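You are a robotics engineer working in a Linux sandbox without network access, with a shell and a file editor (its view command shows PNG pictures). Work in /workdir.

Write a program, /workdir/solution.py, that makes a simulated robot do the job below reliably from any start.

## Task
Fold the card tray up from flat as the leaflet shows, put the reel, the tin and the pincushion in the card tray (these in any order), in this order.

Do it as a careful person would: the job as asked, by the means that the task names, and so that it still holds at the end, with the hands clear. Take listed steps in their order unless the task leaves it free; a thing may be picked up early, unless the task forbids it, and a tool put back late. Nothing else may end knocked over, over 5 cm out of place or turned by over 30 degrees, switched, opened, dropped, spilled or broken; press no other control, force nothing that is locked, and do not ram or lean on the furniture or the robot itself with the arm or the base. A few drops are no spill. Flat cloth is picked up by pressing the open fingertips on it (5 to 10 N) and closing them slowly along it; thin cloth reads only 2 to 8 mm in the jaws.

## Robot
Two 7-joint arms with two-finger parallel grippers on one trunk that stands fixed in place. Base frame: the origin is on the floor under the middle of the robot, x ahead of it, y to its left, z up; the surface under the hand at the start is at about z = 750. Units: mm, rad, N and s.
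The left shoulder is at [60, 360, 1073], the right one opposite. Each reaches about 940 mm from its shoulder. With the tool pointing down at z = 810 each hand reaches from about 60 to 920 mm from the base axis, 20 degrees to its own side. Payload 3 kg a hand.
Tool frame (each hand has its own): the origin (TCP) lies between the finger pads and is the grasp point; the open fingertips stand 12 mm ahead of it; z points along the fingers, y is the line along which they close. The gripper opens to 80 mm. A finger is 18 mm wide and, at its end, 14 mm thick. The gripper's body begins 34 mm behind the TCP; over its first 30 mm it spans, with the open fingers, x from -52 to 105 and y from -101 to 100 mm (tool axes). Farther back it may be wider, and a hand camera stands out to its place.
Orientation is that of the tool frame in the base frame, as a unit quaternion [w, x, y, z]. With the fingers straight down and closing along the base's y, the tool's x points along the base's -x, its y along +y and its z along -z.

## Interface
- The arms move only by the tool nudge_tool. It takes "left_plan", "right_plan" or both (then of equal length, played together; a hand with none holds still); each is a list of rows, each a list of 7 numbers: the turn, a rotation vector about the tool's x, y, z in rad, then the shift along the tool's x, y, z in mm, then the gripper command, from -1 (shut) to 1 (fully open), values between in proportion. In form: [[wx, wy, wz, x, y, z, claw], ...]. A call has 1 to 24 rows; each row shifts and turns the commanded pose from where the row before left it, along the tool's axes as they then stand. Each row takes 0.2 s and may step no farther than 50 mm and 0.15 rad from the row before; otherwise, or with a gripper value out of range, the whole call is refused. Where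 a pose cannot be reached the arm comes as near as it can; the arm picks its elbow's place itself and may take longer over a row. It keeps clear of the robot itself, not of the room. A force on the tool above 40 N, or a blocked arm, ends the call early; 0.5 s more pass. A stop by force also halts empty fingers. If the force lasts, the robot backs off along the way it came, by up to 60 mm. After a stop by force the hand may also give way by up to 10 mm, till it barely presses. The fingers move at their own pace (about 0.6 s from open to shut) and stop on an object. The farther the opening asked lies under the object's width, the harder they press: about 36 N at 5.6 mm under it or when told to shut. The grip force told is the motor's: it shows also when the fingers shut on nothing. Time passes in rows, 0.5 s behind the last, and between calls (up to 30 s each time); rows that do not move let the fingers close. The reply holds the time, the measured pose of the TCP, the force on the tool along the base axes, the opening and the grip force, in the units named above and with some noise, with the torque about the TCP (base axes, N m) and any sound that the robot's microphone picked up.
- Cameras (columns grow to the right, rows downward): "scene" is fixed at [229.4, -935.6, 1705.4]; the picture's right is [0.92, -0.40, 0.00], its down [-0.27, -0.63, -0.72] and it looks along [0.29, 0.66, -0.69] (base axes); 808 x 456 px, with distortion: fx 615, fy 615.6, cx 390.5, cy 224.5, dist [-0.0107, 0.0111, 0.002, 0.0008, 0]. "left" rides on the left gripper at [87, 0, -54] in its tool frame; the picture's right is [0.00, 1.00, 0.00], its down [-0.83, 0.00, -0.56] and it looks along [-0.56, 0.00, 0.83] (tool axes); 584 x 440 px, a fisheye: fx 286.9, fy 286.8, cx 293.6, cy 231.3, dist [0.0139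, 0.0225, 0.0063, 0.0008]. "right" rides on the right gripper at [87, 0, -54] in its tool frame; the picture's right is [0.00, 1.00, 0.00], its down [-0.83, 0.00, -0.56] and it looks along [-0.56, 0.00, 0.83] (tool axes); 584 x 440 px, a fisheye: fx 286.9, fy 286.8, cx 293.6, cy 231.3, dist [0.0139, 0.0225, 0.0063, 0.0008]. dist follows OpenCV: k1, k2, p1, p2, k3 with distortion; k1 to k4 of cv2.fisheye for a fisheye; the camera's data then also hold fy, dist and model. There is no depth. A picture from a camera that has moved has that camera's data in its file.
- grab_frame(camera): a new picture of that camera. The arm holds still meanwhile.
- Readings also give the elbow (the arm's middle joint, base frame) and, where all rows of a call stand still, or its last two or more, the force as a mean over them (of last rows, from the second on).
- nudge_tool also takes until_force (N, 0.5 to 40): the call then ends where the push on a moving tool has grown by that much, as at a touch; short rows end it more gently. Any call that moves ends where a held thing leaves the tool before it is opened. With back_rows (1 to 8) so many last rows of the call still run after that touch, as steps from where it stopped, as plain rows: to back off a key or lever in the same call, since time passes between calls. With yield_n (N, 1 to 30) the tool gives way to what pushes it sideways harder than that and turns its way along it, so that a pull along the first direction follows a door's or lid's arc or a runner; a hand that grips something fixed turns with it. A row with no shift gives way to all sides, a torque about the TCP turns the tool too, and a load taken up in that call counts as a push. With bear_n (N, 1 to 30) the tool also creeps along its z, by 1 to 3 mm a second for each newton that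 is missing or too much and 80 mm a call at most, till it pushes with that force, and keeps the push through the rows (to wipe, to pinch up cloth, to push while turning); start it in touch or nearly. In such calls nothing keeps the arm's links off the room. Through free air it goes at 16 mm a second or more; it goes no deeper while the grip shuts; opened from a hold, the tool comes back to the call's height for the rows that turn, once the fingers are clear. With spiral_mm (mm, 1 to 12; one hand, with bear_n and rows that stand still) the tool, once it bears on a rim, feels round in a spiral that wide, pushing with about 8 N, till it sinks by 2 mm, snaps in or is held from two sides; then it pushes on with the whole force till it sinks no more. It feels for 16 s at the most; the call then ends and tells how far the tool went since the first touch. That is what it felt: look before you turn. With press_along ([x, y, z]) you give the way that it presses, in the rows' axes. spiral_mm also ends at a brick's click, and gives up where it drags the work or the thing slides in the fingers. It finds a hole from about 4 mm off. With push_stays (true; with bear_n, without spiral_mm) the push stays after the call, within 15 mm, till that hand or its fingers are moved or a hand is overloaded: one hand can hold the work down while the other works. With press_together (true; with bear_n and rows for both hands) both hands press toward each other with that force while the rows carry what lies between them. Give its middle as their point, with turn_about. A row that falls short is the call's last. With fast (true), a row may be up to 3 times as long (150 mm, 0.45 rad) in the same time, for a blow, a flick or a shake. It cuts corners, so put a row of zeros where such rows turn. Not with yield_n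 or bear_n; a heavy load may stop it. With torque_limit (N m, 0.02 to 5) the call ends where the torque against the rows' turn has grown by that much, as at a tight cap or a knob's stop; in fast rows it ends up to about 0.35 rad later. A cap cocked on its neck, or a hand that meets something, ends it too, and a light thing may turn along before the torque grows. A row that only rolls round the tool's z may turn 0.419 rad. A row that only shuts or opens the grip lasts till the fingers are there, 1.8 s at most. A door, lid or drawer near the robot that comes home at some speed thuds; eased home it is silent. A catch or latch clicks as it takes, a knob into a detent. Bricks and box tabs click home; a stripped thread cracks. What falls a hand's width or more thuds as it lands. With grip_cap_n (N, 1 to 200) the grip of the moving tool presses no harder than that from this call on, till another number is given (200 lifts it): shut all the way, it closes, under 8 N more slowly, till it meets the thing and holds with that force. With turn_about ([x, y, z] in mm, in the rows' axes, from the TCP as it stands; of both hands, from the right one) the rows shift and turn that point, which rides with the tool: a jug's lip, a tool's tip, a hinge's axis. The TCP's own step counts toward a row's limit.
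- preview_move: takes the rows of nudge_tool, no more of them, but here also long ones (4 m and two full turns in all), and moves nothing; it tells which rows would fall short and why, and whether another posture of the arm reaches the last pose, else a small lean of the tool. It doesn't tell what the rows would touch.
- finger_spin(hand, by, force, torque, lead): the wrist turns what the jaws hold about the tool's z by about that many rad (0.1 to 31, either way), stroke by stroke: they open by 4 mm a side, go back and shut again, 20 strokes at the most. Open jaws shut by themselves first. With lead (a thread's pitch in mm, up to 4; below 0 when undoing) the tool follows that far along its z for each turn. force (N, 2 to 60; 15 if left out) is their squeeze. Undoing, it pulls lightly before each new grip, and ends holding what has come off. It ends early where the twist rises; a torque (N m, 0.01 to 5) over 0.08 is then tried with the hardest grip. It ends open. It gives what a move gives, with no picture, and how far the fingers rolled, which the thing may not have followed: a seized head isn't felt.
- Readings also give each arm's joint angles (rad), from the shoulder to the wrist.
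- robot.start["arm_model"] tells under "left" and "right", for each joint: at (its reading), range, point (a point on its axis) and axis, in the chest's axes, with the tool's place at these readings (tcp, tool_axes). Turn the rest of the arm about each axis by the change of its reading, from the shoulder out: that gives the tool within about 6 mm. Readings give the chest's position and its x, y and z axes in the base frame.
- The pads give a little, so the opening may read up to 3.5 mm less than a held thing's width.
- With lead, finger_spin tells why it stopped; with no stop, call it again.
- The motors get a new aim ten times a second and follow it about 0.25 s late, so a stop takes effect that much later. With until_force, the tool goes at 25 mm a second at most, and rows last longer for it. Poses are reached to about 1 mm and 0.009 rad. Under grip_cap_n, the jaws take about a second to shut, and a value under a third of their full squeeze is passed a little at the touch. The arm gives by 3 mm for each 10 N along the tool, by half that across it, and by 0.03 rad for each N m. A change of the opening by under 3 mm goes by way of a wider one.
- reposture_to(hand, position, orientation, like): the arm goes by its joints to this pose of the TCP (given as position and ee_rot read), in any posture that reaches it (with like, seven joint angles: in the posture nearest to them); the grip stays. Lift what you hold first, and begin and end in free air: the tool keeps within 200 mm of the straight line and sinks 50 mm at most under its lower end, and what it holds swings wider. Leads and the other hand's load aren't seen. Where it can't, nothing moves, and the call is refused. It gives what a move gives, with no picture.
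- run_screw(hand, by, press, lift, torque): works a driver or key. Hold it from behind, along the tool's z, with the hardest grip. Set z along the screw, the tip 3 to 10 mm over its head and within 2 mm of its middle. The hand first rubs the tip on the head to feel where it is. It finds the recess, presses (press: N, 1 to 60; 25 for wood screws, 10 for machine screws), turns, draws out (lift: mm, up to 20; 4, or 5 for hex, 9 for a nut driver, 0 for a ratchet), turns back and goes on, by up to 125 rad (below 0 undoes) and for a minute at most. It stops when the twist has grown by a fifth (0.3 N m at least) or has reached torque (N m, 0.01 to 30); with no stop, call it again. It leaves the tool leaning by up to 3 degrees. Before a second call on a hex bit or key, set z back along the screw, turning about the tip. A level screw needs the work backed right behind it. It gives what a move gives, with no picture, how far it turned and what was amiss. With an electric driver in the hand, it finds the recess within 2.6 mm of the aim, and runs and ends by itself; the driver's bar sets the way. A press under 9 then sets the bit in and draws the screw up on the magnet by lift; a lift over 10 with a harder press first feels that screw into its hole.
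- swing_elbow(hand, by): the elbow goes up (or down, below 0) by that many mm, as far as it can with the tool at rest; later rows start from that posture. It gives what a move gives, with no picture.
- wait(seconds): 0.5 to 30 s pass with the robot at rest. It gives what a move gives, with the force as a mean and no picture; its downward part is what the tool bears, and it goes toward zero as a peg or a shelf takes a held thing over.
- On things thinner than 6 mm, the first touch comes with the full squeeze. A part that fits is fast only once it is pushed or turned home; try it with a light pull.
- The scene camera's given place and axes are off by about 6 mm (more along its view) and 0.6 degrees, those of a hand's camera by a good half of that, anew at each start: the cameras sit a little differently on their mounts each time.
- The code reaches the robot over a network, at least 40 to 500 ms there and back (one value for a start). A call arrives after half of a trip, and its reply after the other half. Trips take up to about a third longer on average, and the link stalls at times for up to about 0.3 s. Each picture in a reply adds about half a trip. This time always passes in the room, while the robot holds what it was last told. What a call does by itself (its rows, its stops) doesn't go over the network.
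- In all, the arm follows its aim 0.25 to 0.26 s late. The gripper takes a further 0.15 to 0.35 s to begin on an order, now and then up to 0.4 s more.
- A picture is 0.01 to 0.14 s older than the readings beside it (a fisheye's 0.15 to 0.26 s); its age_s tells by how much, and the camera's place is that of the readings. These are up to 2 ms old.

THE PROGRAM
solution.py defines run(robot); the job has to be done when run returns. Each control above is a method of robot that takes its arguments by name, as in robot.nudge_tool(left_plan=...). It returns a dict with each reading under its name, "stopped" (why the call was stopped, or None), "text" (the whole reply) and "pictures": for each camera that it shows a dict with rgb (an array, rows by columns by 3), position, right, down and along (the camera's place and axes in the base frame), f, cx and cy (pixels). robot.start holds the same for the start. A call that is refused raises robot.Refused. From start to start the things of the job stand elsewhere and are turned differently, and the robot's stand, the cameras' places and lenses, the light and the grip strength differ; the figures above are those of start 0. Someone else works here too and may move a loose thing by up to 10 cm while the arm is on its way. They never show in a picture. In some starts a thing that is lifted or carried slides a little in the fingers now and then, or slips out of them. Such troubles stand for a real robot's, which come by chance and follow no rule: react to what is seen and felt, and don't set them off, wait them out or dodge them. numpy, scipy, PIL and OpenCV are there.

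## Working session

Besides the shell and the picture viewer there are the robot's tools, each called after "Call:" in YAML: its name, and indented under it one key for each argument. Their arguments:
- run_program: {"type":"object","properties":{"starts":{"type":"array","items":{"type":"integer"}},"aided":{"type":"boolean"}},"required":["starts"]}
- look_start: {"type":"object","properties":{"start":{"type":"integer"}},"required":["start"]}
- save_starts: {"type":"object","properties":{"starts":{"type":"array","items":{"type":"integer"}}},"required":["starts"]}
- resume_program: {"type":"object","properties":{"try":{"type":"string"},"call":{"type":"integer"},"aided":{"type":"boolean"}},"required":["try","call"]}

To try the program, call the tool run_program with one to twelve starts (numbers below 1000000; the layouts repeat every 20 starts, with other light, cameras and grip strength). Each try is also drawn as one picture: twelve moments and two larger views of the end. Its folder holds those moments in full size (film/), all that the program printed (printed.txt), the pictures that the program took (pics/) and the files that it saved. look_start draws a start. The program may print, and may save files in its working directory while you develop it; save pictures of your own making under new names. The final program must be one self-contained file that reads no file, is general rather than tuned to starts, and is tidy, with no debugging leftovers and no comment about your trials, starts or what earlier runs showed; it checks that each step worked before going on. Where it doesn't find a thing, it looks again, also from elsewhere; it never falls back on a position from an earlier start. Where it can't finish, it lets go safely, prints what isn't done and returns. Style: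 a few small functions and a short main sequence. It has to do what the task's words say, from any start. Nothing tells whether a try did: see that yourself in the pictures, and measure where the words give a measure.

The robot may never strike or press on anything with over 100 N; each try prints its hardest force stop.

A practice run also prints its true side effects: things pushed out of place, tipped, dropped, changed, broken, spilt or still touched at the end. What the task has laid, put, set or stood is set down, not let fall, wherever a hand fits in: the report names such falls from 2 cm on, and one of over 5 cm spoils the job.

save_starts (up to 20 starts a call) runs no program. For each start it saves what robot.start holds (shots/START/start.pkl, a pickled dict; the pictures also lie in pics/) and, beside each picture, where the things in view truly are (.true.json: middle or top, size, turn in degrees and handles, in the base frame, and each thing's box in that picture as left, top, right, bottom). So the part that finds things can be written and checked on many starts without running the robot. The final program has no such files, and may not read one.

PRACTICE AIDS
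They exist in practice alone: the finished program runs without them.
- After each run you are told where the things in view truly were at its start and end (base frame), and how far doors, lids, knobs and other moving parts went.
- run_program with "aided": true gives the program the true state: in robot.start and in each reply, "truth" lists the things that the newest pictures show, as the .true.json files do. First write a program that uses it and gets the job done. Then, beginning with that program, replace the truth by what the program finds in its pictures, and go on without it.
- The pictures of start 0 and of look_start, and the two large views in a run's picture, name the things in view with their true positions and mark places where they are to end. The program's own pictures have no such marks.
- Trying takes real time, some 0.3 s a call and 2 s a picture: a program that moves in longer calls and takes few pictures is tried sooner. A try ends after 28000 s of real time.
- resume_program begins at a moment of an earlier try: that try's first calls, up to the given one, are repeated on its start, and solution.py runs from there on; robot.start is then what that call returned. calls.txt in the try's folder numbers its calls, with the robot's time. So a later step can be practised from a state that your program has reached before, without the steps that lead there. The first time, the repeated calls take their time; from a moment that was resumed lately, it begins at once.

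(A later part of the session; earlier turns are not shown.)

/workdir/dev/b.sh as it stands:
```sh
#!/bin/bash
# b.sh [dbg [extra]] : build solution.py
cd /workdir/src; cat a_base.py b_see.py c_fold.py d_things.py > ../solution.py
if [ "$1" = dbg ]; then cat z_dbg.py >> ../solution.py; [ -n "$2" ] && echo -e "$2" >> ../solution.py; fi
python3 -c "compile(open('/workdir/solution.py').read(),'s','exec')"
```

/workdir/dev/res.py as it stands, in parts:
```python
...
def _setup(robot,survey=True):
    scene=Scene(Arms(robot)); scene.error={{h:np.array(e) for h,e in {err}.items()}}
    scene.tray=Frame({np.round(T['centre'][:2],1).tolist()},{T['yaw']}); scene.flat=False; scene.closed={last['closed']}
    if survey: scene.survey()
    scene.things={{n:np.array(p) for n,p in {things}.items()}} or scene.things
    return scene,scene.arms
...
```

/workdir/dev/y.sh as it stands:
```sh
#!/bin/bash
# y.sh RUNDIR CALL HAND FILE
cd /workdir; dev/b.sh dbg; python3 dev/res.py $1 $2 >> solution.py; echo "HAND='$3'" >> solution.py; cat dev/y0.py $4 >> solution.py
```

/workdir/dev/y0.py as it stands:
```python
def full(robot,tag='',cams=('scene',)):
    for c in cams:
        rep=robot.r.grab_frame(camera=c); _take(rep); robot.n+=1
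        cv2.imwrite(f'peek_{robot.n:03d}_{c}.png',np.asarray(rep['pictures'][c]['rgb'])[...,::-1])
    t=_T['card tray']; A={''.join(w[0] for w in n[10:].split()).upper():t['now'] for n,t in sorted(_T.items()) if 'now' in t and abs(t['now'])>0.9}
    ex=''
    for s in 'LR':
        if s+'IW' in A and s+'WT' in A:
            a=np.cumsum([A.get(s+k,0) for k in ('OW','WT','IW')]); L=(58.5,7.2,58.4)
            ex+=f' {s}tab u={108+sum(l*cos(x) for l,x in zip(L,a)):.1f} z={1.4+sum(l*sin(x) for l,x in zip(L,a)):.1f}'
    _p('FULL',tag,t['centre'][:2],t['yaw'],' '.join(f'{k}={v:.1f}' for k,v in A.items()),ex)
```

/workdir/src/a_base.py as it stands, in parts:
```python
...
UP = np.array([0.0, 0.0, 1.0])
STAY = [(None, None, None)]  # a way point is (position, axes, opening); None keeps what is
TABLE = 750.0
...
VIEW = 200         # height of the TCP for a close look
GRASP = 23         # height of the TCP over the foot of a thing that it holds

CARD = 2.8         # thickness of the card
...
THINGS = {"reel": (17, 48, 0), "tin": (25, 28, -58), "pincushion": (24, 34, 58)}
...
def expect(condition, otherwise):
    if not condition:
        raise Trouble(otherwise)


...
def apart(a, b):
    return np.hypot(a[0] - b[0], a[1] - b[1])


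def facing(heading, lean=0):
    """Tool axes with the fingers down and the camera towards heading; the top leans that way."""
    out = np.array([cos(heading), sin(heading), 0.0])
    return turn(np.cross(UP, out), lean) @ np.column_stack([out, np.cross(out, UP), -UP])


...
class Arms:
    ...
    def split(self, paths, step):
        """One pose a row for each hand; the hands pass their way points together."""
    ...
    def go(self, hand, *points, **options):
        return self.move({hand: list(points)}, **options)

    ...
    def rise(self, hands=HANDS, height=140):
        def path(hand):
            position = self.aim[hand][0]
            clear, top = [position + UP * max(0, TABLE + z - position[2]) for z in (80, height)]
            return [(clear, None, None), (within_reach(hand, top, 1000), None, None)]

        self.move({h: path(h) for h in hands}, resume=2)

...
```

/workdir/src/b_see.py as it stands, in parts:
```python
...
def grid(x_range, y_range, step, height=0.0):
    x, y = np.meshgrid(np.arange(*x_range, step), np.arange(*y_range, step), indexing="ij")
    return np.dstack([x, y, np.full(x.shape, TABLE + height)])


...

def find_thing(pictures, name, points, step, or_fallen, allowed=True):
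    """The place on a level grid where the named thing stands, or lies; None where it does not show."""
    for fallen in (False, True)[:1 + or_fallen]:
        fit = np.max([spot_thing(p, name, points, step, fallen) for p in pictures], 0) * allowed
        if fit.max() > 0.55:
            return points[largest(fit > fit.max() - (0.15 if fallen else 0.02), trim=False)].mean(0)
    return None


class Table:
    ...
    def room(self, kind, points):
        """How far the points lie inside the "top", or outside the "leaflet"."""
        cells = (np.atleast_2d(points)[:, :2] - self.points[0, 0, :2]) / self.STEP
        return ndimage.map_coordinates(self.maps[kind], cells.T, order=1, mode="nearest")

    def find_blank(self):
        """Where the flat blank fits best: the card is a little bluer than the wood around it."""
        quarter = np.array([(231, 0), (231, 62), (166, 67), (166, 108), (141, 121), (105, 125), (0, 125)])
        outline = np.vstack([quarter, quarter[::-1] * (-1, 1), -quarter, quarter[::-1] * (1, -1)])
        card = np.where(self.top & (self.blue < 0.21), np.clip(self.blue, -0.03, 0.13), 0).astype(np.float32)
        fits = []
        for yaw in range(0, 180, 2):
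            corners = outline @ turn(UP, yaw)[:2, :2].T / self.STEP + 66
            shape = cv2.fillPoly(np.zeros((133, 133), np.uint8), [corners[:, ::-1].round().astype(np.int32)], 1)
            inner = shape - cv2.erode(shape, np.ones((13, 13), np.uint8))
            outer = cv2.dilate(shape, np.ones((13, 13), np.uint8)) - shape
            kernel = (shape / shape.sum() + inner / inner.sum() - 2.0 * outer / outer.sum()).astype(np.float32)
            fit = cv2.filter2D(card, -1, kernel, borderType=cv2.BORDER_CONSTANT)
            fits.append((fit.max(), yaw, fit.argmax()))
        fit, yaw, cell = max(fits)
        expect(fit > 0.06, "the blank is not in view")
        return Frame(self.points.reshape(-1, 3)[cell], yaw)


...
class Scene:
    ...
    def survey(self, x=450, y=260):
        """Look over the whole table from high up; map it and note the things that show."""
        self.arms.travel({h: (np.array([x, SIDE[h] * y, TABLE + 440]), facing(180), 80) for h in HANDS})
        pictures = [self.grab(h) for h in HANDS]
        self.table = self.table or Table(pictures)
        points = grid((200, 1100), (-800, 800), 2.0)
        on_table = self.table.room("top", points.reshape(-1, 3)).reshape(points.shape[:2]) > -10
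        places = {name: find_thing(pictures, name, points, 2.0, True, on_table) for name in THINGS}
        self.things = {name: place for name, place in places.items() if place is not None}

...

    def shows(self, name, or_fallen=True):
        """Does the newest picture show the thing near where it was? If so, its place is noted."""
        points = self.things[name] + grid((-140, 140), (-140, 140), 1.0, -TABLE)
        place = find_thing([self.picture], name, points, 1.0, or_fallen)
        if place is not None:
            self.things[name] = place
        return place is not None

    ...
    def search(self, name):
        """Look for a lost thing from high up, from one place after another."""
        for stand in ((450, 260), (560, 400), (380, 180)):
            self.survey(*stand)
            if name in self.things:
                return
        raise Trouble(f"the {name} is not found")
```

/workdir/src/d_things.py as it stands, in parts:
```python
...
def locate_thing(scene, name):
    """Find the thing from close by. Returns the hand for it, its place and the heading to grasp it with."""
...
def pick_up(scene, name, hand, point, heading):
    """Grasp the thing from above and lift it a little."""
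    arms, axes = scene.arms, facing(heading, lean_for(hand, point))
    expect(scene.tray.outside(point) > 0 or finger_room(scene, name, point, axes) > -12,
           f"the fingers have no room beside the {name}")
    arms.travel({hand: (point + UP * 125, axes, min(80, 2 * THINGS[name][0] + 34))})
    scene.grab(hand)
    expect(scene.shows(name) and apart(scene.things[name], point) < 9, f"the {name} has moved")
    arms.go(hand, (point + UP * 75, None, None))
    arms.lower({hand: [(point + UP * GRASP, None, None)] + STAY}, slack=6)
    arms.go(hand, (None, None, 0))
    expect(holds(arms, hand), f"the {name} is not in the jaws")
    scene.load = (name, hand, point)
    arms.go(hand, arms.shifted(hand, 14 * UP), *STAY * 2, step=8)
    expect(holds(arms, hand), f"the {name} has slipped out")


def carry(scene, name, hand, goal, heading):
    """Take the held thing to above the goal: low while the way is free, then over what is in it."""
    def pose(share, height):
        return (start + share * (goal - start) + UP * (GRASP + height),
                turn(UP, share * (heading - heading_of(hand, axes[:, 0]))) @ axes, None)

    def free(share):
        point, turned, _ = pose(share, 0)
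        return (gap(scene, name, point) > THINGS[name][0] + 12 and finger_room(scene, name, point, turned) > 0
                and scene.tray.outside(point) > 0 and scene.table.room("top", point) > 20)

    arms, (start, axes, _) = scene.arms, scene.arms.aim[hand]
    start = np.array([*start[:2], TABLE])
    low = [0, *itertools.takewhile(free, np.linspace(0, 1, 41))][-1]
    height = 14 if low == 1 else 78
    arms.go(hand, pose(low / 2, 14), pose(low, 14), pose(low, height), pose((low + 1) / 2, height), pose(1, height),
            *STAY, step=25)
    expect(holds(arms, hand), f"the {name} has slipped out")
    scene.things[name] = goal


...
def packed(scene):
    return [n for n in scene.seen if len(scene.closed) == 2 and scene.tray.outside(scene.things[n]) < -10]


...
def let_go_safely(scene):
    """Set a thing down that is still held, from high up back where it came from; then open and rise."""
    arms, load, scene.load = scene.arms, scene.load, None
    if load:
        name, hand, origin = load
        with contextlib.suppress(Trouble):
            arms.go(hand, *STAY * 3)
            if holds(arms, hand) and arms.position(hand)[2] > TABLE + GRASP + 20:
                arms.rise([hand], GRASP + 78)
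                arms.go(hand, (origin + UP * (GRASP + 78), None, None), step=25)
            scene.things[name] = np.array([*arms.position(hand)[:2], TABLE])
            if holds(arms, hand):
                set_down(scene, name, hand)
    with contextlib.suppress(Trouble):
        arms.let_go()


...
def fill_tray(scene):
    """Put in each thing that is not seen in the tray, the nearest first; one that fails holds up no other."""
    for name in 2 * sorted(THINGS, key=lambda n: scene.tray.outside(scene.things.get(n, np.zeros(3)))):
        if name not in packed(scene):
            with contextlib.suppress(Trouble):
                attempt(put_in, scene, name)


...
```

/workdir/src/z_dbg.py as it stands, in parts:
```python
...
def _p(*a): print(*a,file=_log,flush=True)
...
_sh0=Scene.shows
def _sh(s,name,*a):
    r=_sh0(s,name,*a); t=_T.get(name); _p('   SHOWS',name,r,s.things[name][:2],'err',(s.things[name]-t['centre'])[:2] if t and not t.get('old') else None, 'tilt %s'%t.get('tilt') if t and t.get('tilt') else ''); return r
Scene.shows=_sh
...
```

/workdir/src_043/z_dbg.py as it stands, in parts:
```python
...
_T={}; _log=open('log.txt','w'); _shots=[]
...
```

```bash
cd /workdir && grep -n "scene.closed=" solution.py | cut -c1-200; sed -E "s/'//g; s/ +/ /g; s/\[ /[/g" runs/086_start14/log.txt | cut -c1-200 | head -90
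```

```text
1257:    scene.tray=Frame([568.0, -90.0],128.0); scene.flat=False; scene.closed=['right']
1 travel<survey l* p[348. -124.8 440.5] F[0.3 -1.7 0. ] w79.8 g0 | r* p[-62. 198.2 439. ] F[0.2 -0.3 -0.6] w79.5 g0 
2 grab<survey l* p[348. -124.9 440.5] F[-0.2 -0.4 0.5] w79.8 g0 | r p[-62.2 198.7 439.4] F[-0.4 0. -0.3] w79.5 g0 
3 LOOK left BW=89 FW=85? LIW=100? LOW=89? LWT=79 RFE=89? RIW=97? ROW=89? RWT=81?
4 grab<survey l p[348. -124.9 440.5] F[0. 1.1 -0.4] w79.8 g0 | r* p[-62.2 198.7 439.4] F[0.1 0. 1.1] w79.5 g0 
5 LOOK right BW=89 FW=85? LIW=100? LOW=89? LWT=79 RFE=89? RIW=97? ROW=89? RWT=81?
===== put_in [reel] t 639.5 {reel: array([597., -68.]), tin: array([568., -161.]), pincushion: array([547., 384.])}
6 travel<look l p[348.1 -124.5 440.7] F[0.1 0.7 0.1] w79.8 g0 | r* p[1.5 0.6 199.8] F[-0.7 -0.2 0.3] w79.5 g0 
7 grab<look l p[348. -125.2 440.4] F[0.8 -0.3 -0.2] w79.8 g0 | r* p[1.5 0.9 199.4] F[-0.6 0.6 0.4] w79.5 g0 
8 LOOK right BW=89 FW=85 LBE=89 LFE=89 LIW=100 LOW=89 LWT=79 RBE=89 RFE=89? RIW=97 ROW=89 RWT=81
 FIT 15 [568.7 -91.5] 129.1 0.45 err [-1.6 0.4] 1.1
 SHOWS reel True [601.4 -65. ] err [4.4 3. ] tilt 90
 SHOWS tin True [582.2 -153.8] err [14.2 7.2] tilt 87
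 SHOWS pincushion False [547. 384.] err [0. 0.] 
9 travel<look l p[347.2 -132.3 440.5] F[-0.5 -0.8 -0.4] w79.8 g0 | r* p[1. -41.3 199.4] F[-0.6 -0.3 -0.5] w79.5 g0 
10 grab<look l p[347.2 -132.5 440.4] F[-0.6 0.1 -0.6] w79.8 g0 | r* p[0.7 -42. 199.2] F[-0.8 0.5 -0.8] w79.5 g0 
11 LOOK right BW=89 FW=85 LBE=89 LFE=89 LIW=100 LOW=89 LWT=79 RBE=89? RFE=89 RIW=97 ROW=89 RWT=81
 SHOWS reel True [600.2 -66.3] err [3.2 1.7] tilt 90
12 travel<pick_up l p[347.2 -132.5 440.4] F[-0. -0.2 -1.1] w79.8 g0 | r* p[-0.2 -39.1 124.3] F[0. -0.1 -0.5] w67.6 g0 
13 grab<pick_up l p[347.1 -132.6 440.4] F[-1.1 -1.2 0.3] w79.8 g0 | r* p[-0.2 -39.1 124.4] F[0. -0.4 0.1] w67.6 g0 
14 LOOK right BW=89 FW=85 LBE=89 LFE=89 LIW=100 LOW=89 LWT=79 RBE=89? RFE=89 RIW=97 ROW=89 RWT=81
 SHOWS reel True [601.2 -65.4] err [4.2 2.6] tilt 90
15 pick_up<put_in l p[347.1 -132.8 440.3] F[-0.9 -0.3 0.3] w79.8 g0 | r* p[0.3 -39.6 74.2] F[-0.8 -0.1 -0.3] w67.6 g0 
16 lower<pick_up {until_force: 8} l p[347.2 -132.5 440.4] F[-0.2 -0.2 0.2] w79.8 g0 | r* p[0.3 -40.2 23.4] F[0. -0.9 0.4] w67.6 g0 
17 pick_up<put_in l p[347.1 -132.6 440.4] F[-0. -0.2 0.1] w79.8 g0 | r* p[0.3 -40.2 23.3] F[0.1 -0.7 0.5] w33.2 g40 
18 pick_up<put_in l p[347.2 -132.5 440.4] F[0. -0.3 -0.2] w79.8 g0 | r* p[0.1 -40.2 37.1] F[-1.1 -0.3 -0.2] w33.2 g40 
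19 carry<put_in l p[347.2 -132.5 440.4] F[-0.1 -0.2 -0.5] w79.8 g0 | r* p[0.2 -0.4 101.4] F[-0. -1. -0.8] w33.2 g40 
20 set_down<put_in {until_force: 3} l p[347.2 -132.5 440.4] F[0.1 -0.6 0.2] w79.8 g0 | r* p[1.5 -0.4 29.3] F[-0.2 0.3 0.4] w33.2 g40 
21 set_down<put_in {until_force: 3} l p[347.1 -132.6 440.4] F[1.3 0.3 0.4] w79.8 g0 | r* p[1.1 -1.2 25. ] F[-0.1 -0.7 1.7] w33.2 g40 
22 set_down<put_in l p[347.2 -132.5 440.4] F[0.7 -0.3 -0.3] w79.8 g0 | r* p[0.1 -0.7 25.3] F[0.4 -0.6 0. ] w47.0 g0 
23 rise<set_down l p[347. -132.6 440.4] F[0.9 0. 0.1] w79.8 g0 | r* p[0.6 -0.3 139.8] F[-0. -1. -1.3] w47.0 g0 
24 travel<look l p[347.1 -132.6 440.4] F[0.2 -0.5 -0.1] w79.8 g0 | r* p[0.6 0.6 200.5] F[0.2 -0.2 0.2] w80.0 g0 
25 grab<look l p[347.2 -132.5 440.4] F[0.1 -0.1 -0.4] w79.8 g0 | r* p[0.6 0.7 200.7] F[0.6 -0.5 -0.4] w80.0 g0 
26 LOOK right BW=89 FW=85 LBE=89 LFE=89 LIW=100 LOW=89 LWT=79 RBE=89 RFE=89? RIW=97 ROW=89 RWT=81
 FIT 15 [568.8 -91.4] 129.2 0.44 err [-1.6 0.3] 1.2
 SHOWS reel True [570.2 -93.5] err [-0.8 -0.5] tilt 90
 SHOWS tin True [582.1 -153.6] err [14.1 7.4] tilt 87
 SHOWS pincushion False [547. 384.] err [0. 0.] 
 TROUBLE the reel is not in the tray
27 release<let_go l* p[347.1 -132.7 440.4] F[-0. -0.4 0.8] w79.8 g0 | r* p[0.8 0.8 199.6] F[0. -0.3 0. ] w80.0 g0 
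28 rise<let_go l* p[347.1 -132.7 440.4] F[-0.2 -0.6 0.4] w79.8 g0 | r* p[0.7 0.7 199.6] F[-0.5 0.4 0.4] w80.0 g0 
29 travel<look l p[347.1 -132.7 440.4] F[0.8 0.4 0.3] w79.8 g0 | r* p[0.7 0.7 199.6] F[-0.3 0.5 -0.1] w80.0 g0 
30 grab<look l p[347. -132.8 440.4] F[-1.2 0.2 0.6] w79.8 g0 | r* p[0.7 0.7 199.6] F[0.3 0.7 -0.8] w80.0 g0 
31 LOOK right BW=89 FW=85 LBE=89 LFE=89 LIW=100 LOW=89 LWT=79 RBE=89 RFE=89? RIW=97 ROW=89 RWT=81
 FIT 15 [568.2 -91.8] 129.1 0.43 err [-1.5 0.9] 1.1
 SHOWS reel True [570.2 -93.4] err [-0.8 -0.4] tilt 90
 SHOWS tin True [582. -153.6] err [14. 7.4] tilt 87
 SHOWS pincushion False [547. 384.] err [0. 0.] 
32 travel<look l p[347. -133.1 440.4] F[0.4 0.3 0.8] w79.8 g0 | r* p[-2.6 -0.3 200.3] F[0.8 0.4 0.1] w80.0 g0 
33 grab<look l p[347.1 -133.1 440.4] F[-0.7 0.8 0.2] w79.8 g0 | r* p[-2.5 -0.2 200.2] F[-0.3 -0.4 0. ] w80.0 g0 
34 LOOK right BW=89 FW=85 LBE=89 LFE=89 LIW=100 LOW=89 LWT=79 RBE=89? RFE=89 RIW=97 ROW=89 RWT=81
 SHOWS reel True [568.8 -92. ] err [-2.2 1. ] tilt 90
35 travel<pick_up l p[347. -133.1 440.4] F[-0.1 -0.3 -0.3] w79.8 g0 | r* p[0.7 0. 125. ] F[-0.5 -0.5 -1. ] w68.0 g0 
36 grab<pick_up l p[347. -133.1 440.4] F[-0.4 -0.2 1. ] w79.8 g0 | r* p[0.7 0. 125.1] F[0.8 0. -0.8] w68.0 g0 
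37 LOOK right BW=89 FW=85 LBE=89 LFE=89 LIW=100 LOW=89 LWT=79 RBE=89? RFE=89 RIW=97 ROW=89 RWT=81
 SHOWS reel True [429.6 -171.8] err [-141.4 -78.8] tilt 90
 TROUBLE the reel has moved
38 release<let_go l* p[347.1 -133.1 440.4] F[-0.1 -0.1 -0.6] w79.8 g0 | r* p[0.5 0. 124.1] F[0.5 0.2 -1.2] w80.1 g0 
39 rise<let_go l* p[347. -133.2 440.4] F[0.4 -0.6 -0.7] w79.8 g0 | r* p[0.6 0.6 170.2] F[0.4 0.7 0.3] w80.1 g0 
40 travel<look l p[347.1 -133.1 440.4] F[-0. 0.4 0.7] w79.8 g0 | r* p[0.4 -0.3 200.3] F[0.5 0.6 0.2] w80.1 g0 
41 grab<look l p[347. -133.1 440.4] F[0.5 0.8 0.4] w79.8 g0 | r* p[0.3 -0.2 200. ] F[1.4 0.4 -0.5] w80.1 g0 
42 LOOK right BW=89 FW=85 LBE=89 LFE=89 LIW=100 LOW=89 LWT=79 RBE=89 RFE=89? RIW=97 ROW=89 RWT=81
 FIT 15 [568.7 -91.5] 129.1 0.44 err [-1.6 0.4] 1.1
 SHOWS reel False [429.6 -171.8] err [-141.4 -78.8] tilt 90
 SHOWS tin True [582. -153.5] err [14. 7.5] tilt 87
 SHOWS pincushion False [547. 384.] err [0. 0.] 
43 travel<look l p[347.3 -132.1 440.3] F[0.7 0.5 0. ] w79.8 g0 | r* p[26.2 159.5 200.6] F[-1. 0.2 0.3] w80.1 g0 
44 grab<look l p[347.4 -132. 440.4] F[0.4 0. 0.6] w79.8 g0 | r* p[26.7 159. 200.5] F[0.6 0.1 -0.4] w80.1 g0 
45 LOOK right BW=89 FW=85 LBE=89? LFE=89 LIW=100 LOW=89 LWT=79 RBE=89? RFE=89? RIW=97 ROW=89 RWT=81
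 SHOWS reel True [563.3 -93.9] err [-7.7 -0.9] tilt 90
46 travel<look l p[347.4 -132.3 440.4] F[0.1 0.2 -0.1] w79.8 g0 | r* p[2. 6.9 200.2] F[-0.1 -0.7 0.2] w80.1 g0 
47 grab<look l p[347.3 -132.1 440.4] F[-0.8 0.6 -0.2] w79.8 g0 | r* p[1.9 7.1 200.2] F[0.3 0.1 -0.5] w80.1 g0 
48 LOOK right BW=89 FW=85 LBE=89 LFE=89? LIW=100 LOW=89 LWT=79 RBE=89 RFE=89 RIW=97 ROW=89 RWT=81
 SHOWS reel True [568.9 -92.1] err [-2.1 0.9] tilt 90
49 travel<pick_up l p[347.4 -132.1 440.4] F[0.5 1.1 0. ] w79.8 g0 | r* p[0.4 0.7 125.1] F[0.4 0.2 0.2] w68.2 g0 
50 grab<pick_up l p[347.4 -132.1 440.4] F[-0.4 0.9 -0.9] w79.8 g0 | r* p[0.4 0.7 125.1] F[-0.8 -0.3 -1.1] w68.2 g0 
51 LOOK right BW=89 FW=85 LBE=89 LFE=89 LIW=100 LOW=89 LWT=79 RBE=89? RFE=89 RIW=97 ROW=89 RWT=81
 SHOWS reel True [429.6 -172.1] err [-141.4 -79.1] tilt 90
 TROUBLE the reel has moved
52 release<let_go l* p[347.4 -132. 440.4] F[0.6 -0.1 0.1] w79.8 g0 | r* p[0.7 0.6 123.8] F[0.4 0.5 -0.1] w80.4 g0 
53 rise<let_go l* p[347.2 -132.2 440.4] F[-0.2 -0.2 -0.1] w79.8 g0 | r* p[0.5 1. 169.8] F[-1. 0. -0.2] w80.4 g0 
54 travel<look l p[347.2 -132.2 440.3] F[-0.1 -1.1 -0.7] w79.8 g0 | r* p[0.1 0.3 199.8] F[0.2 -0.3 0.4] w80.4 g0 
55 grab<look l p[347.4 -132. 440.4] F[0.6 0.6 0.8] w79.8 g0 | r* p[0.2 0.4 199.8] F[0.2 0.2 0.7] w80.4 g0 
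56 LOOK right BW=89 FW=85 LBE=89 LFE=89 LIW=100 LOW=89 LWT=79 RBE=89 RFE=89? RIW=97 ROW=89 RWT=81
 FIT 15 [568.3 -91.6] 129.7 0.45 err [-1.4 0.8] 1.7
 SHOWS reel False [429.6 -172.1] err [-141.4 -79.1] tilt 90
 SHOWS tin True [582.2 -153.5] err [14.2 7.5] tilt 87
 SHOWS pincushion False [547. 384.] err [0. 0.] 
57 travel<look l p[345.8 -136.2 440.4] F[-0.5 0.7 -0.3] w79.8 g0 | r* p[27.9 158. 199.9] F[-0.6 0.9 -0.4] w80.4 g0 
58 grab<look l p[345.8 -136. 440.4] F[0.3 -0.1 -0.8] w79.8 g0 | r* p[27.6 157.8 199.9] F[0.1 0.2 0.3] w80.4 g0 
59 LOOK right BW=89 FW=85 LBE=89? LFE=89 LIW=100 LOW=89 LWT=79 RBE=89? RFE=89? RIW=97 ROW=89 RWT=81
```

View /workdir/runs/086_start14/film.png

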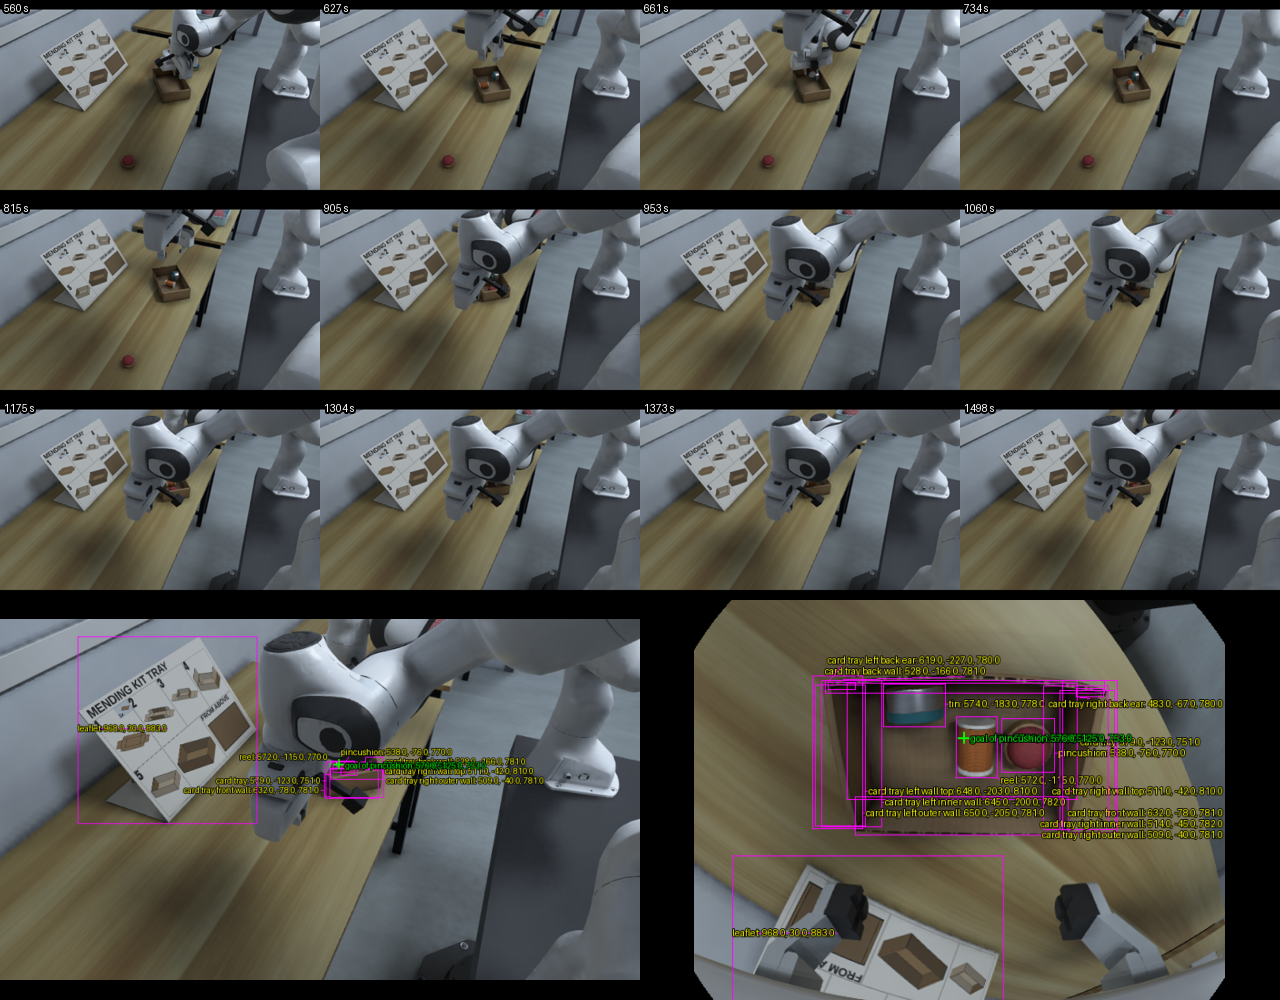

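```bash
cd /workdir && sed -E "s/'//g; s/ +/ /g; s/\[ /[/g" runs/086_start14/log.txt | cut -c1-250 | grep -B7 -A14 "stopped in row.*\]$" | grep -v "FIT\|LOOK"; sed -E "s/'//g; s/ +/ /g; s/\[ /[/g" runs/086_start14/log.txt | cut -c1-250 | grep -m1 -B9  "in the way of the fingers"
```

```text
 SHOWS pincushion True [542.4 383.6] err [-4.6 -0.4] 
196 pick_up<put_in l* p[397.7 -274.1 75.4] F[0.2 -0.8 0.9] w79.8 g0 | r p[-218.8 281.6 230.2] F[-0.2 -0.2 -0.6] w80.2 g0 
197 lower<pick_up {until_force: 8} l* p[397.6 -273.9 22.7] F[-1.1 -0. 0.6] w79.8 g0 | r p[-218.9 281.4 230.1] F[0.2 -0.4 -0.4] w80.2 g0 
198 pick_up<put_in l* p[397.5 -273.9 22.7] F[0.2 -0.4 0.4] w45.7 g39 | r p[-218.9 281.4 230.1] F[-0.8 0.6 0.2] w80.2 g0 
199 pick_up<put_in l* p[397.5 -273.9 36.2] F[0.5 -0.4 0.6] w45.7 g40 | r p[-218.9 281.4 230.1] F[0.3 0.2 -0.4] w80.2 g0 
200 carry<put_in l* p[58. 0.3 103.9] F[0. 0.4 -0.6] w40.9 g20 | r p[-219. 281.4 230.1] F[0.6 -0. 0.3] w80.2 g0 
201 set_down<put_in {until_force: 3} l* p[57.9 0.4 104. ] F[0.5 -0. 0. ] w0.2 g31 | r p[-218.9 281.5 230.1] F[0.1 1.1 0.3] w80.2 g0 [heard: thud, stopped in row 1 (left hand): the held thing left the tool; the commanded pose is now the measured one]
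 TROUBLE stopped in row 1 (left hand): the held thing left the tool; the commanded pose is now the measured one
202 let_go_safely<fill_tray l* p[57.9 0.4 103.8] F[0.3 -0.3 0.7] w0.2 g32 | r p[-218.9 281.4 230.1] F[0.2 0.2 0.4] w80.2 g0 
203 release<let_go l* p[58. 0.4 103.8] F[-0.7 -1.1 -0.8] w0.2 g31 | r* p[-218.9 281.4 230.1] F[0.5 -0.4 0.2] w80.2 g0 
204 rise<let_go l* p[59.1 0.7 169.9] F[-0.6 -0.4 -0.5] w0.2 g31 | r* p[-219. 281.4 230. ] F[-0.5 -0.2 0.2] w80.2 g0 
205 travel<look l* p[321.3 -156.7 231.1] F[-0.3 -0.8 0.6] w0.2 g31 | r* p[-0.7 -0.3 201.1] F[-0. 0.1 -0.2] w80.2 g0 
206 reposture right [0.18, 0.26, 0.29, 2.07, -0.1, 0.82, -0.15] -> [0.51, 0.25, -0.05, 2.08, 0.02, 0.82, -0.23] err [0.3 -0.9 0.6] dt 1.5 
207 grab<look l p[321. -156.6 230.2] F[0.8 -0.5 0.6] w0.2 g31 | r* p[-0.2 0.1 200.4] F[0.8 -0.1 -0.6] w80.2 g0 
 SHOWS reel True [577.2 -98.4] err [2.2 -0.4] tilt 90
 SHOWS tin True [585. -158.7] err [13. 7.3] tilt 87
 SHOWS pincushion True [543.3 -56.5] err [-0.7 -0.5] 
209 travel<look l* p[349.1 -190.2 230.4] F[-0.2 -0.5 -0.7] w0.2 g31 | r* p[52.2 0.6 199.8] F[-0.7 0.1 -0.2] w80.2 g0 
210 reposture left [0.42, -0.18, -0.27, 2.53, -0.07, 0.79, 0.2] -> [0.15, -0.18, 0.0, 2.53, 0.0, 0.78, 0.14] err [-0.1 -0.1 -0.2] dt 1.4 
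--
523 grab<pick_up l p[372.9 -203.6 230. ] F[-0.1 -0.2 -0.4] w0.2 g31 | r* p[64.1 -0.5 125.4] F[0.1 0.1 -0.3] w80.2 g0 
 SHOWS pincushion True [541.8 -74.2] err [0.8 -1.2] 
525 pick_up<put_in l p[372.9 -203.3 230.1] F[0.4 0.2 -0.8] w0.2 g31 | r* p[64.2 -0.9 75.3] F[0.9 -0.1 0.2] w80.2 g0 
526 lower<pick_up {until_force: 8} l p[372.8 -203.4 230.1] F[-0.6 0.1 0.9] w0.2 g31 | r* p[64.5 -0.1 27.1] F[-0.4 0.5 -0.4] w80.2 g0 
527 pick_up<put_in l p[372.9 -203.5 230. ] F[-0.3 0.9 0.7] w0.2 g31 | r* p[64.7 -0.2 27. ] F[0.2 0.5 0.4] w45.5 g40 
528 pick_up<put_in l p[372.9 -203.4 230. ] F[0.2 -0.1 -0.7] w0.2 g31 | r* p[64.3 -0.9 40.7] F[-0.1 0.2 0.7] w45.5 g40 
529 carry<put_in l p[372.9 -203.5 230. ] F[-0.3 -0.2 0. ] w0.2 g31 | r* p[64.5 -0.7 101.5] F[-0.1 1.3 -0.8] w0.0 g31 [stopped in row 9 (right hand): the held thing left the tool; the commanded pose is now the measured one]
 TROUBLE stopped in row 9 (right hand): the held thing left the tool; the commanded pose is now the measured one
530 let_go_safely<fill_tray l p[372.9 -203.5 230. ] F[0.5 0.5 0. ] w0.2 g31 | r* p[64.4 -0.6 101.5] F[0.2 -0.1 0.8] w0.0 g31 
531 release<let_go l* p[372.9 -203.5 230. ] F[-0.4 0.1 -0.2] w0.2 g31 | r* p[64.4 -0.6 101.5] F[0.1 -0.6 -0.4] w0.0 g31 
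532 rise<let_go l* p[372.7 -203.7 229.9] F[0.3 -0.5 0. ] w0.2 g31 | r* p[63.8 -0.7 169.6] F[-0.2 -0.7 -0.8] w0.0 g31 
533 travel<look l p[372.9 -203.5 230. ] F[-0.3 1.3 0.2] w0.2 g31 | r* p[0.3 0.6 200.4] F[-0.4 0. -0.1] w79.9 g0 
534 grab<look l p[372.9 -203.5 230. ] F[0.1 0.3 0.3] w0.2 g31 | r* p[0.3 0.7 200.3] F[0.3 -0.6 -0.3] w79.9 g0 
 SHOWS reel True [576.2 -112.3] err [2.2 1.7] tilt 90
 SHOWS tin True [587.4 -174.1] err [12.4 7.9] tilt 87
 SHOWS pincushion True [537.7 -74.7] err [-0.3 -0.7] 
536 travel<look l p[373.5 -203.9 230. ] F[-0.6 0.2 0. ] w0.2 g31 | r* p[66. 1.5 199.6] F[0.5 0.3 0.1] w79.9 g0 
537 grab<look l p[373.5 -203.9 230. ] F[-0. 0.1 0.5] w0.2 g31 | r* p[66. 1.6 199.6] F[0.6 -0.4 0.4] w79.9 g0 
112 grab<look l p[345.9 -133.5 440.5] F[-0.5 0.3 0.6] w79.8 g0 | r* p[-56.7 29.2 200.6] F[-0.4 0.7 0.5] w80.2 g0 
113 LOOK right BW=89 FW=85 LBE=89? LFE=89 LIW=100 LOW=89 LWT=79 RBE=89? RFE=89 RIW=97 ROW=89 RWT=81
 SHOWS tin True [577.9 -147.8] err [9.9 12.2] tilt 87
114 travel<pick_up l p[346.2 -132.8 441. ] F[-0.8 -0.5 0.3] w79.8 g0 | r* p[-48.7 29.5 126.8] F[0.3 0.4 0.3] w80.2 g0 
115 grab<pick_up l p[345.9 -133.2 440.8] F[-1. -0.4 -1. ] w79.8 g0 | r* p[-48.5 29.6 125.7] F[0.8 -1.1 0. ] w80.2 g0 
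116 LOOK right BW=89 FW=85 LBE=89? LFE=89 LIW=100 LOW=89 LWT=79 RBE=89? RFE=89 RIW=97 ROW=89 RWT=81
 SHOWS tin True [582. -143.3] err [14. 16.7] tilt 87
117 pick_up<put_in l p[346.2 -133. 440.8] F[-0.4 0.5 0.3] w79.8 g0 | r* p[-48.8 29.2 76.5] F[-0.2 0.2 -0.6] w80.2 g0 
118 lower<pick_up {until_force: 8} l p[345.9 -133.2 440.7] F[1.2 -0.3 -0.2] w79.8 g0 | r* p[-49.2 29.1 70.8] F[-0.2 0.4 -0.1] w80.2 g0 
 TROUBLE something is in the way of the fingers
```

View /workdir/runs/086_start14/shot_037.png

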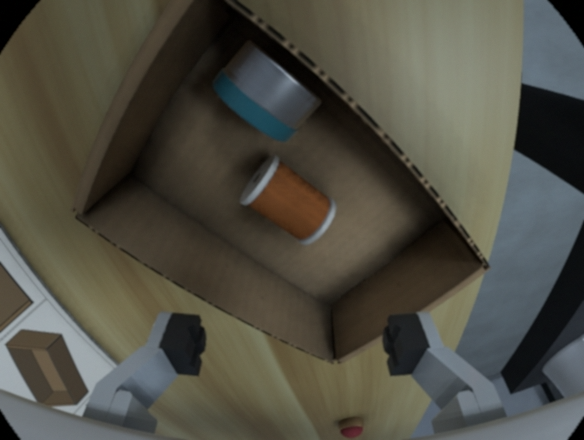

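```bash
cd /workdir && for d in runs/0[5-8]*; do n=$(grep -cE "^[0-9]+ carry" $d/log.txt 2>/dev/null); [ "${n:-0}" -gt 0 ] && { echo "$d carries=$n slips=$(grep -E '^[0-9]+ (carry|pick_up|set_down)' $d/log.txt | grep -c 'held thing left') $(grep -c 'TROUBLE.*slipped out' $d/log.txt)"; }; done | awk '{split($2,a,"="); c+=a[2]; split($3,b,"="); s+=b[2]+$4; if(b[2]+$4>0) print} END{print NR" runs, carries "c", slips "s}'; grep -hE '^[0-9]+ (carry|pick_up|set_down)' runs/0[5-8]*/log.txt | grep 'held thing left' | sed -E "s/'//g; s/ +/ /g; s/\[ /[/g" | cut -c1-190
```

```text
runs/081_start14 carries=5 slips=1 0
runs/082_start21 carries=6 slips=1 0
runs/083_start14 carries=3 slips=1 0
runs/086_start14 carries=15 slips=2 0
38 runs, carries 166, slips 5
350 carry<put_in l* p[114.3 -46.6 101.4] F[-0.7 1.4 0.5] w0.0 g31 | r p[-233.6 270.1 230.1] F[-1.1 0.7 -0.2] w79.8 g0 [stopped in row 20 (left hand): the held thing left the tool; the comman
343 carry<put_in l p[265.6 -231.6 229.5] F[0.5 -1. -0.7] w29.6 g0 | r* p[-69.4 96.4 111.9] F[0.1 -0.5 -0.1] w0.2 g17 [stopped in row 13 (right hand): the held thing left the tool; the comman
55 carry<<module> l* p[92.6 -87.4 100.8] F[-1.7 0.9 -1.2] w0.0 g30 | r p[-0.7 -0.2 199.8] F[-0.2 0.3 -0.5] w79.5 g0 [stopped in row 20 (left hand): the held thing left the tool; the commande
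201 set_down<put_in {until_force: 3} l* p[57.9 0.4 104. ] F[0.5 -0. 0. ] w0.2 g31 | r p[-218.9 281.5 230.1] F[0.1 1.1 0.3] w80.2 g0 [heard: thud, stopped in row 1 (left hand): the held thing
529 carry<put_in l p[372.9 -203.5 230. ] F[-0.3 -0.2 0. ] w0.2 g31 | r* p[64.5 -0.7 101.5] F[-0.1 1.3 -0.8] w0.0 g31 [stopped in row 9 (right hand): the held thing left the tool; the command
```

```bash
cd /workdir && python3 - <<'E'
import glob,re
out=[]
for d in sorted(glob.glob('runs/0[5-8]*')):
    try: L=open(d+'/log.txt').read().split('\n')
    except: continue
    g=None
    for i,l in enumerate(L):
        m=re.match(r'(\d+) (\w+)<(\w+)',l)
        if not m: continue
        z=re.search(r'\* p\[\s*(\S+)\s+(\S+)\s+([^\s\]]+)\s*\].*?w([\d.]+)',l)
        if not z: continue
        if m[2]=='lower' and m[3]=='pick_up': g=float(z[3])
        if m[2]=='set_down' and 'until_force' not in l and g is not None:
            out.append((round(float(z[3])-g-(2.8 if m[3]=='put_in' else 0),1),d,m[1],m[3]))
out.sort(); print(len(out)); print(out[:5]); print(*out[-16:],sep='\n')
E
```

```text
147
[(-3.4, 'runs/086_start14', '293', 'put_in'), (-3.2, 'runs/086_start14', '223', 'put_in'), (-3.2, 'runs/086_start14', '269', 'put_in'), (-3.0, 'runs/086_start14', '572', 'put_in'), (-2.9, 'runs/086_start14', '246', 'put_in')]
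(0.3, 'runs/066_start7', '342', 'put_in')
(0.3, 'runs/066_start8', '331', 'put_in')
(0.3, 'runs/079_start0', '284', 'put_in')
(0.3, 'runs/079_start0', '329', 'put_in')
(0.3, 'runs/081_start14', '370', 'put_in')
(0.3, 'runs/082_start23', '323', 'put_in')
(0.3, 'runs/082_start28', '351', 'put_in')
(0.3, 'runs/085_start21', '70', 'put_in')
(0.4, 'runs/081_start19', '365', 'put_in')
(0.4, 'runs/081_start19', '411', 'put_in')
(0.4, 'runs/081_start5', '363', 'put_in')
(0.6, 'runs/061_start3', '62', 'set_aside')
(0.7, 'runs/082_start28', '329', 'put_in')
(0.9, 'runs/061_start12', '339', 'put_in')
(1.4, 'runs/085_start21', '23', 'put_in')
(1.6, 'runs/082_start22', '375', 'put_in')
```

```bash
cd /workdir && python3 - <<'E'
p='src/b_see.py'; s=open(p).read()
old='''    def shows(self, name, or_fallen=True):
        """Does the newest picture show the thing near where it was? If so, its place is noted."""
        points = self.things[name] + grid((-140, 140), (-140, 140), 1.0, -TABLE)
        place = find_thing([self.picture], name, points, 1.0, or_fallen)
'''
new='''    def shows(self, name, or_fallen=True, reach=125):
        """Does the newest picture show the thing within reach of where it was? If so, its place is noted."""
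        points = self.things[name] + grid((-165, 165), (-165, 165), 1.0, -TABLE)
        allowed = self.table.bears(points) & (apart(points.T, self.things[name]).T < reach)
        place = find_thing([self.picture], name, points, 1.0, or_fallen, allowed)
'''
assert old in s; s=s.replace(old,new)
old='''        on_table = self.table.room("top", points.reshape(-1, 3)).reshape(points.shape[:2]) > -10
        places = {name: find_thing(pictures, name, points, 2.0, True, on_table) for name in THINGS}
'''
new='''        places = {name: find_thing(pictures, name, points, 2.0, True, self.table.bears(points)) for name in THINGS}
'''
assert old in s; s=s.replace(old,new)
old='''    def find_blank(self):
'''
new='''    def bears(self, points):
        """Which points of a grid a thing could stand on."""
        return self.room("top", points.reshape(-1, 3)).reshape(points.shape[:2]) > -10

    def find_blank(self):
'''
s=s.replace(old,new).replace("or_fallen, allowed=True):","or_fallen, allowed):")
open(p,'w').write(s)
p='src/d_things.py'; s=open(p).read()
s=s.replace("expect(scene.shows(name) and apart","expect(scene.shows(name, reach=30) and apart")
s=s.replace("height = 14 if low == 1 else 78","height = 14 if low == 1 else OVER")
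s=s.replace("GRASP + 78","GRASP + OVER")
open(p,'w').write(s)
p='src/a_base.py'; s=open(p).read()
old="GRASP = 23         # height of the TCP over the foot of a thing that it holds\n"
s=s.replace(old,old+"OVER = 72          # height of a thing's foot that just clears the tray's walls\n")
open(p,'w').write(s)
p='src/z_dbg.py'; s=open(p).read()
s=s.replace("def _sh(s,name,*a):\n    r=_sh0(s,name,*a)","def _sh(s,name,*a,**k):\n    r=_sh0(s,name,*a,**k)")
open(p,'w').write(s)
E
grep -n "78" src/d_things.py; awk 'length>120{print FILENAME": "FNR}' src/[a-d]*.py; sed -E "s/'//g; s/ +/ /g; s/\[ /[/g" runs/081_start14/log.txt | cut -c1-150 | sed -n '/^28[0-9] /,/^297 /p' | grep -v "SHOWS\|FIT"; grep -l closed runs/081_start14/shot_29*.json
```

```text
280 tuck_flap<close_end l* p[99.7 -0.6 48.4] F[-3.6 0.1 2.3] w24.2 g1 | r p[-78.8 64.2 33.8] F[-0.2 1.4 15.4] w2.5 g40 
281 tuck_flap<close_end l* p[97.5 0. 32.3] F[-4.9 1.3 1.7] w26.3 g2 | r p[-77.9 64.1 33.8] F[1.8 0.5 14.3] w2.5 g40 
282 tuck_flap<close_end l* p[104.5 -0.6 31.4] F[-4. 0.4 -0.3] w8.6 g36 | r p[-77.8 64. 33.8] F[1.6 2. 13.5] w2.5 g40 
283 press_home<close_end l* p[103.9 0.1 31.5] F[-3.5 0.4 -1. ] w13.1 g2 | r p[-77.6 64. 33.8] F[3.2 1. 14.5] w2.5 g40 
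284 press_home<close_end l* p[104.4 0.1 31.2] F[-1.5 -0.5 -0.3] w10.3 g4 | r p[-77.6 64. 33.7] F[3.8 0.8 15.2] w2.5 g40 
285 press_home<close_end {bear_n: 15} l* p[104.4 0. 30. ] F[5.7 0.3 14.5] w10.4 g4 | r p[-77.7 63.8 33.7] F[2.7 -0.9 12. ] w2.5 g40 
286 press_home<close_end {bear_n: 30} l* p[104. 0.1 28.7] F[13.1 1.6 31.1] w11.2 g11 | r p[-77.7 64. 33.5] F[1.6 -1.2 15.7] w2.5 g40 
287 press_home<close_end {bear_n: 2} l* p[104.5 -0.4 30. ] F[-0.8 -0.4 1.5] w24.5 g0 | r p[-77.9 64. 33.5] F[2.2 0.3 13.3] w2.5 g40 [stopped in row 5 
288 press_home<close_end {bear_n: 2} l* p[104.1 -0.4 27.3] F[4.8 0. 15.5] w10.1 g5 | r p[-78. 64. 33.4] F[2.5 0.6 15.5] w2.5 g40 [heard: click, click]
289 release<let_go l* p[105.3 0.2 28. ] F[-0.3 -0.8 3.1] w30.9 g0 | r p[-78.1 64. 33.3] F[1.1 0.8 14.3] w2.5 g40 
290 rise<let_go l* p[106.2 0.5 167.4] F[-0.2 0.2 -0.2] w30.9 g0 | r p[-78.2 63.7 33.3] F[-0.2 -1.5 10.8] w2.5 g40 
291 release<let_go l p[105.5 0.3 168.4] F[-0.1 1. -0.7] w30.9 g0 | r* p[-77.9 66.2 30.9] F[0.8 -0.6 -0.7] w22.9 g0 
292 rise<let_go l p[105.1 0.1 168.2] F[-0. -0.4 -0.1] w30.9 g0 | r* p[-78.1 67.3 170.3] F[-1.4 -0.4 0.1] w22.9 g0 
===== put_in [reel] t 562.1 {reel: array([585., -400.]), tin: array([501.2, -315.6]), pincushion: array([546., 374.])}
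293 travel<look l* p[314.4 -164.9 230.1] F[-0.5 0.5 0.3] w30.9 g0 | r* p[0. 0.1 200.2] F[-0.5 0.5 -0.8] w80.0 g0 
294 reposture left [0.59, -0.16, -0.36, 2.5, -0.08, 0.8, 0.29] -> [0.25, -0.16, -0.03, 2.51, -0.0, 0.79, 0.22] err [-0.2 -0.3 0.5] dt 1.6 
295 grab<look l p[316. -164.2 230.5] F[-1. -0.3 0. ] w30.9 g0 | r* p[0.5 0.1 200.3] F[0.1 -0.4 0. ] w80.0 g0 
296 LOOK right BW=89 FW=85 LBE=89? LFE=89 LIW=100 LOW=89 LWT=79 RBE=89 RFE=89 RIW=97 ROW=89 RWT=81
297 travel<look l p[315.8 -164.7 230.5] F[-0.2 -0.5 -0.6] w30.9 g0 | r* p[-253.7 178.1 201.3] F[-0.2 0.2 0.3] w80.0 g0 
runs/081_start14/shot_296.json
runs/081_start14/shot_299.json
```

```bash
cd /workdir && cat > dev/y1.py <<'E'
def _run0(robot):
    scene,arms=_setup(robot,True); scene.closed=['right','left']
    for name in ('reel','tin'):
        hand,point,heading=locate_thing(scene,name)
        pick_up(scene,name,hand,point,heading); scene.load=None
        arms.go(hand,(point+UP*48,facing(heading,-40),None),*STAY)
        arms.go(hand,(None,None,80),*STAY*3); arms.rise([hand])
        full(robot,name,(hand,)); _p(name,_T[name])
    fill_tray(scene); print(packed(scene))
E
dev/y.sh runs/081_start14 292 left dev/y1.py
```

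```text
(no output)
```

Call:
resume_program:
  try: "081_start14"
  call: 292
  aided: true

```text
start 14: the program ran to its end; ended at 732 s after 99 calls; force stops 0; side effects: none; picture: runs/087_start14/film.png
truly, at the start (base frame, mm): card tray middle [574.0, -32.0, 751.0], turned 134.0 degrees; reel middle [596.0, -257.0, 774.0], turned -111.0 degrees; card tray inside top [571.0, -35.0, 753.0], turned 134.0 degrees; tin middle [501.0, -312.0, 764.0], turned -100.0 degrees; pincushion middle [547.0, 384.0, 767.0], turned 36.0 degrees; card tray right front ear middle [547.0, 130.0, 751.0], turned to 0.0 degrees (shut 90.0, open 0.0); card tray left back ear middle [601.0, -194.0, 751.0], turned to 0.0 degrees (shut 90.0, open 0.0); card tray back wall middle [505.0, -99.0, 751.0], turned to 0.0 degrees (shut 90.0, open 0.0); card tray right inner wall middle [433.0, 112.0, 751.0], turned to 0.0 degrees (shut 90.0, open 0.0); card tray right wall top middle [455.0, 89.0, 751.0], turned to 0.0 degrees (shut 90.0, open 0.0); card tray right outer wall middle [477.0, 66.0, 751.0], turned to 0.0 degrees (shut 90.0, open 0.0); card tray front wall middle [642.0, 35.0, 751.0], turned to 0.0 degrees (shut 90.0, open 0.0); card tray left outer wall middle [670.0, -130.0, 751.0], turned to 0.0 degrees (shut 90.0, open 0.0); card tray right back ear middle [412.0, -2.0, 751.0], turned to 0.0 degrees (shut 90.0, open 0.0); card tray left wall top middle [693.0, -153.0, 751.0], turned to 0.0 degrees (shut 90.0, open 0.0); card tray left inner wall middle [715.0, -176.0, 751.0], turned to 0.0 degrees (shut 90.0, open 0.0)
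truly, at the end (base frame, mm): card tray middle [568.0, -90.0, 751.0], turned 128.0 degrees; reel middle [570.0, -90.0, 770.0], turned -142.0 degrees; card tray inside top [565.0, -93.0, 753.0], turned 128.0 degrees; tin middle [604.0, -134.0, 767.0], turned -139.0 degrees; pincushion middle [541.0, -49.0, 770.0], turned 34.0 degrees; card tray left wall top middle [633.0, -173.0, 810.0], turned to 79.0 degrees (shut 90.0, open 0.0); card tray right wall top middle [503.0, -7.0, 810.0], turned to 81.8 degrees (shut 90.0, open 0.0); card tray front wall middle [622.0, -47.0, 781.0], turned to 85.5 degrees (shut 90.0, open 0.0); card tray back wall middle [516.0, -131.0, 781.0], turned to 89.4 degrees (shut 90.0, open 0.0); card tray left inner wall middle [631.0, -170.0, 782.0], turned to 100.2 degrees (shut 90.0, open 0.0); card tray left outer wall middle [635.0, -175.0, 781.0], turned to 89.6 degrees (shut 90.0, open 0.0); card tray right inner wall middle [505.0, -10.0, 782.0], turned to 97.4 degrees (shut 90.0, open 0.0); card tray right outer wall middle [501.0, -5.0, 781.0], turned to 89.6 degrees (shut 90.0, open 0.0); card tray right back ear middle [474.0, -30.0, 780.0], turned to 89.6 degrees (shut 90.0, open 0.0); leaflet middle [968.0, 30.0, 883.0], turned -89.0 degrees
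truly, parts that move: card tray right front ear turns from 90 (shut) to 0 (open) degrees: 0 at the start, 0 to 89.5 on the way, 89.5 at the end; card tray left back ear turns from 90 (shut) to 0 (open) degrees: 0 at the start, 0 to 89.6 on the way, 89.6 at the end; card tray back wall turns from 90 (shut) to 0 (open) degrees: 0 at the start, 0 to 89.4 on the way, 89.4 at the end; card tray right inner wall turns from 90 (shut) to 0 (open) degrees: 0 at the start, 0 to 97.4 on the way, 97.4 at the end; card tray right wall top turns from 90 (shut) to 0 (open) degrees: 0 at the start, 0 to 81.8 on the way, 81.8 at the end; card tray right outer wall turns from 90 (shut) to 0 (open) degrees: 0 at the start, 0 to 89.6 on the way, 89.6 at the end; card tray front wall turns from 90 (shut) to 0 (open) degrees: 0 at the start, 0 to 85.5 on the way, 85.5 at the end; card tray left outer wall turns from 90 (shut) to 0 (open) degrees: 0 at the start, 0 to 89.6 on the way, 89.6 at the end
['reel', 'tin', 'pincushion']
```

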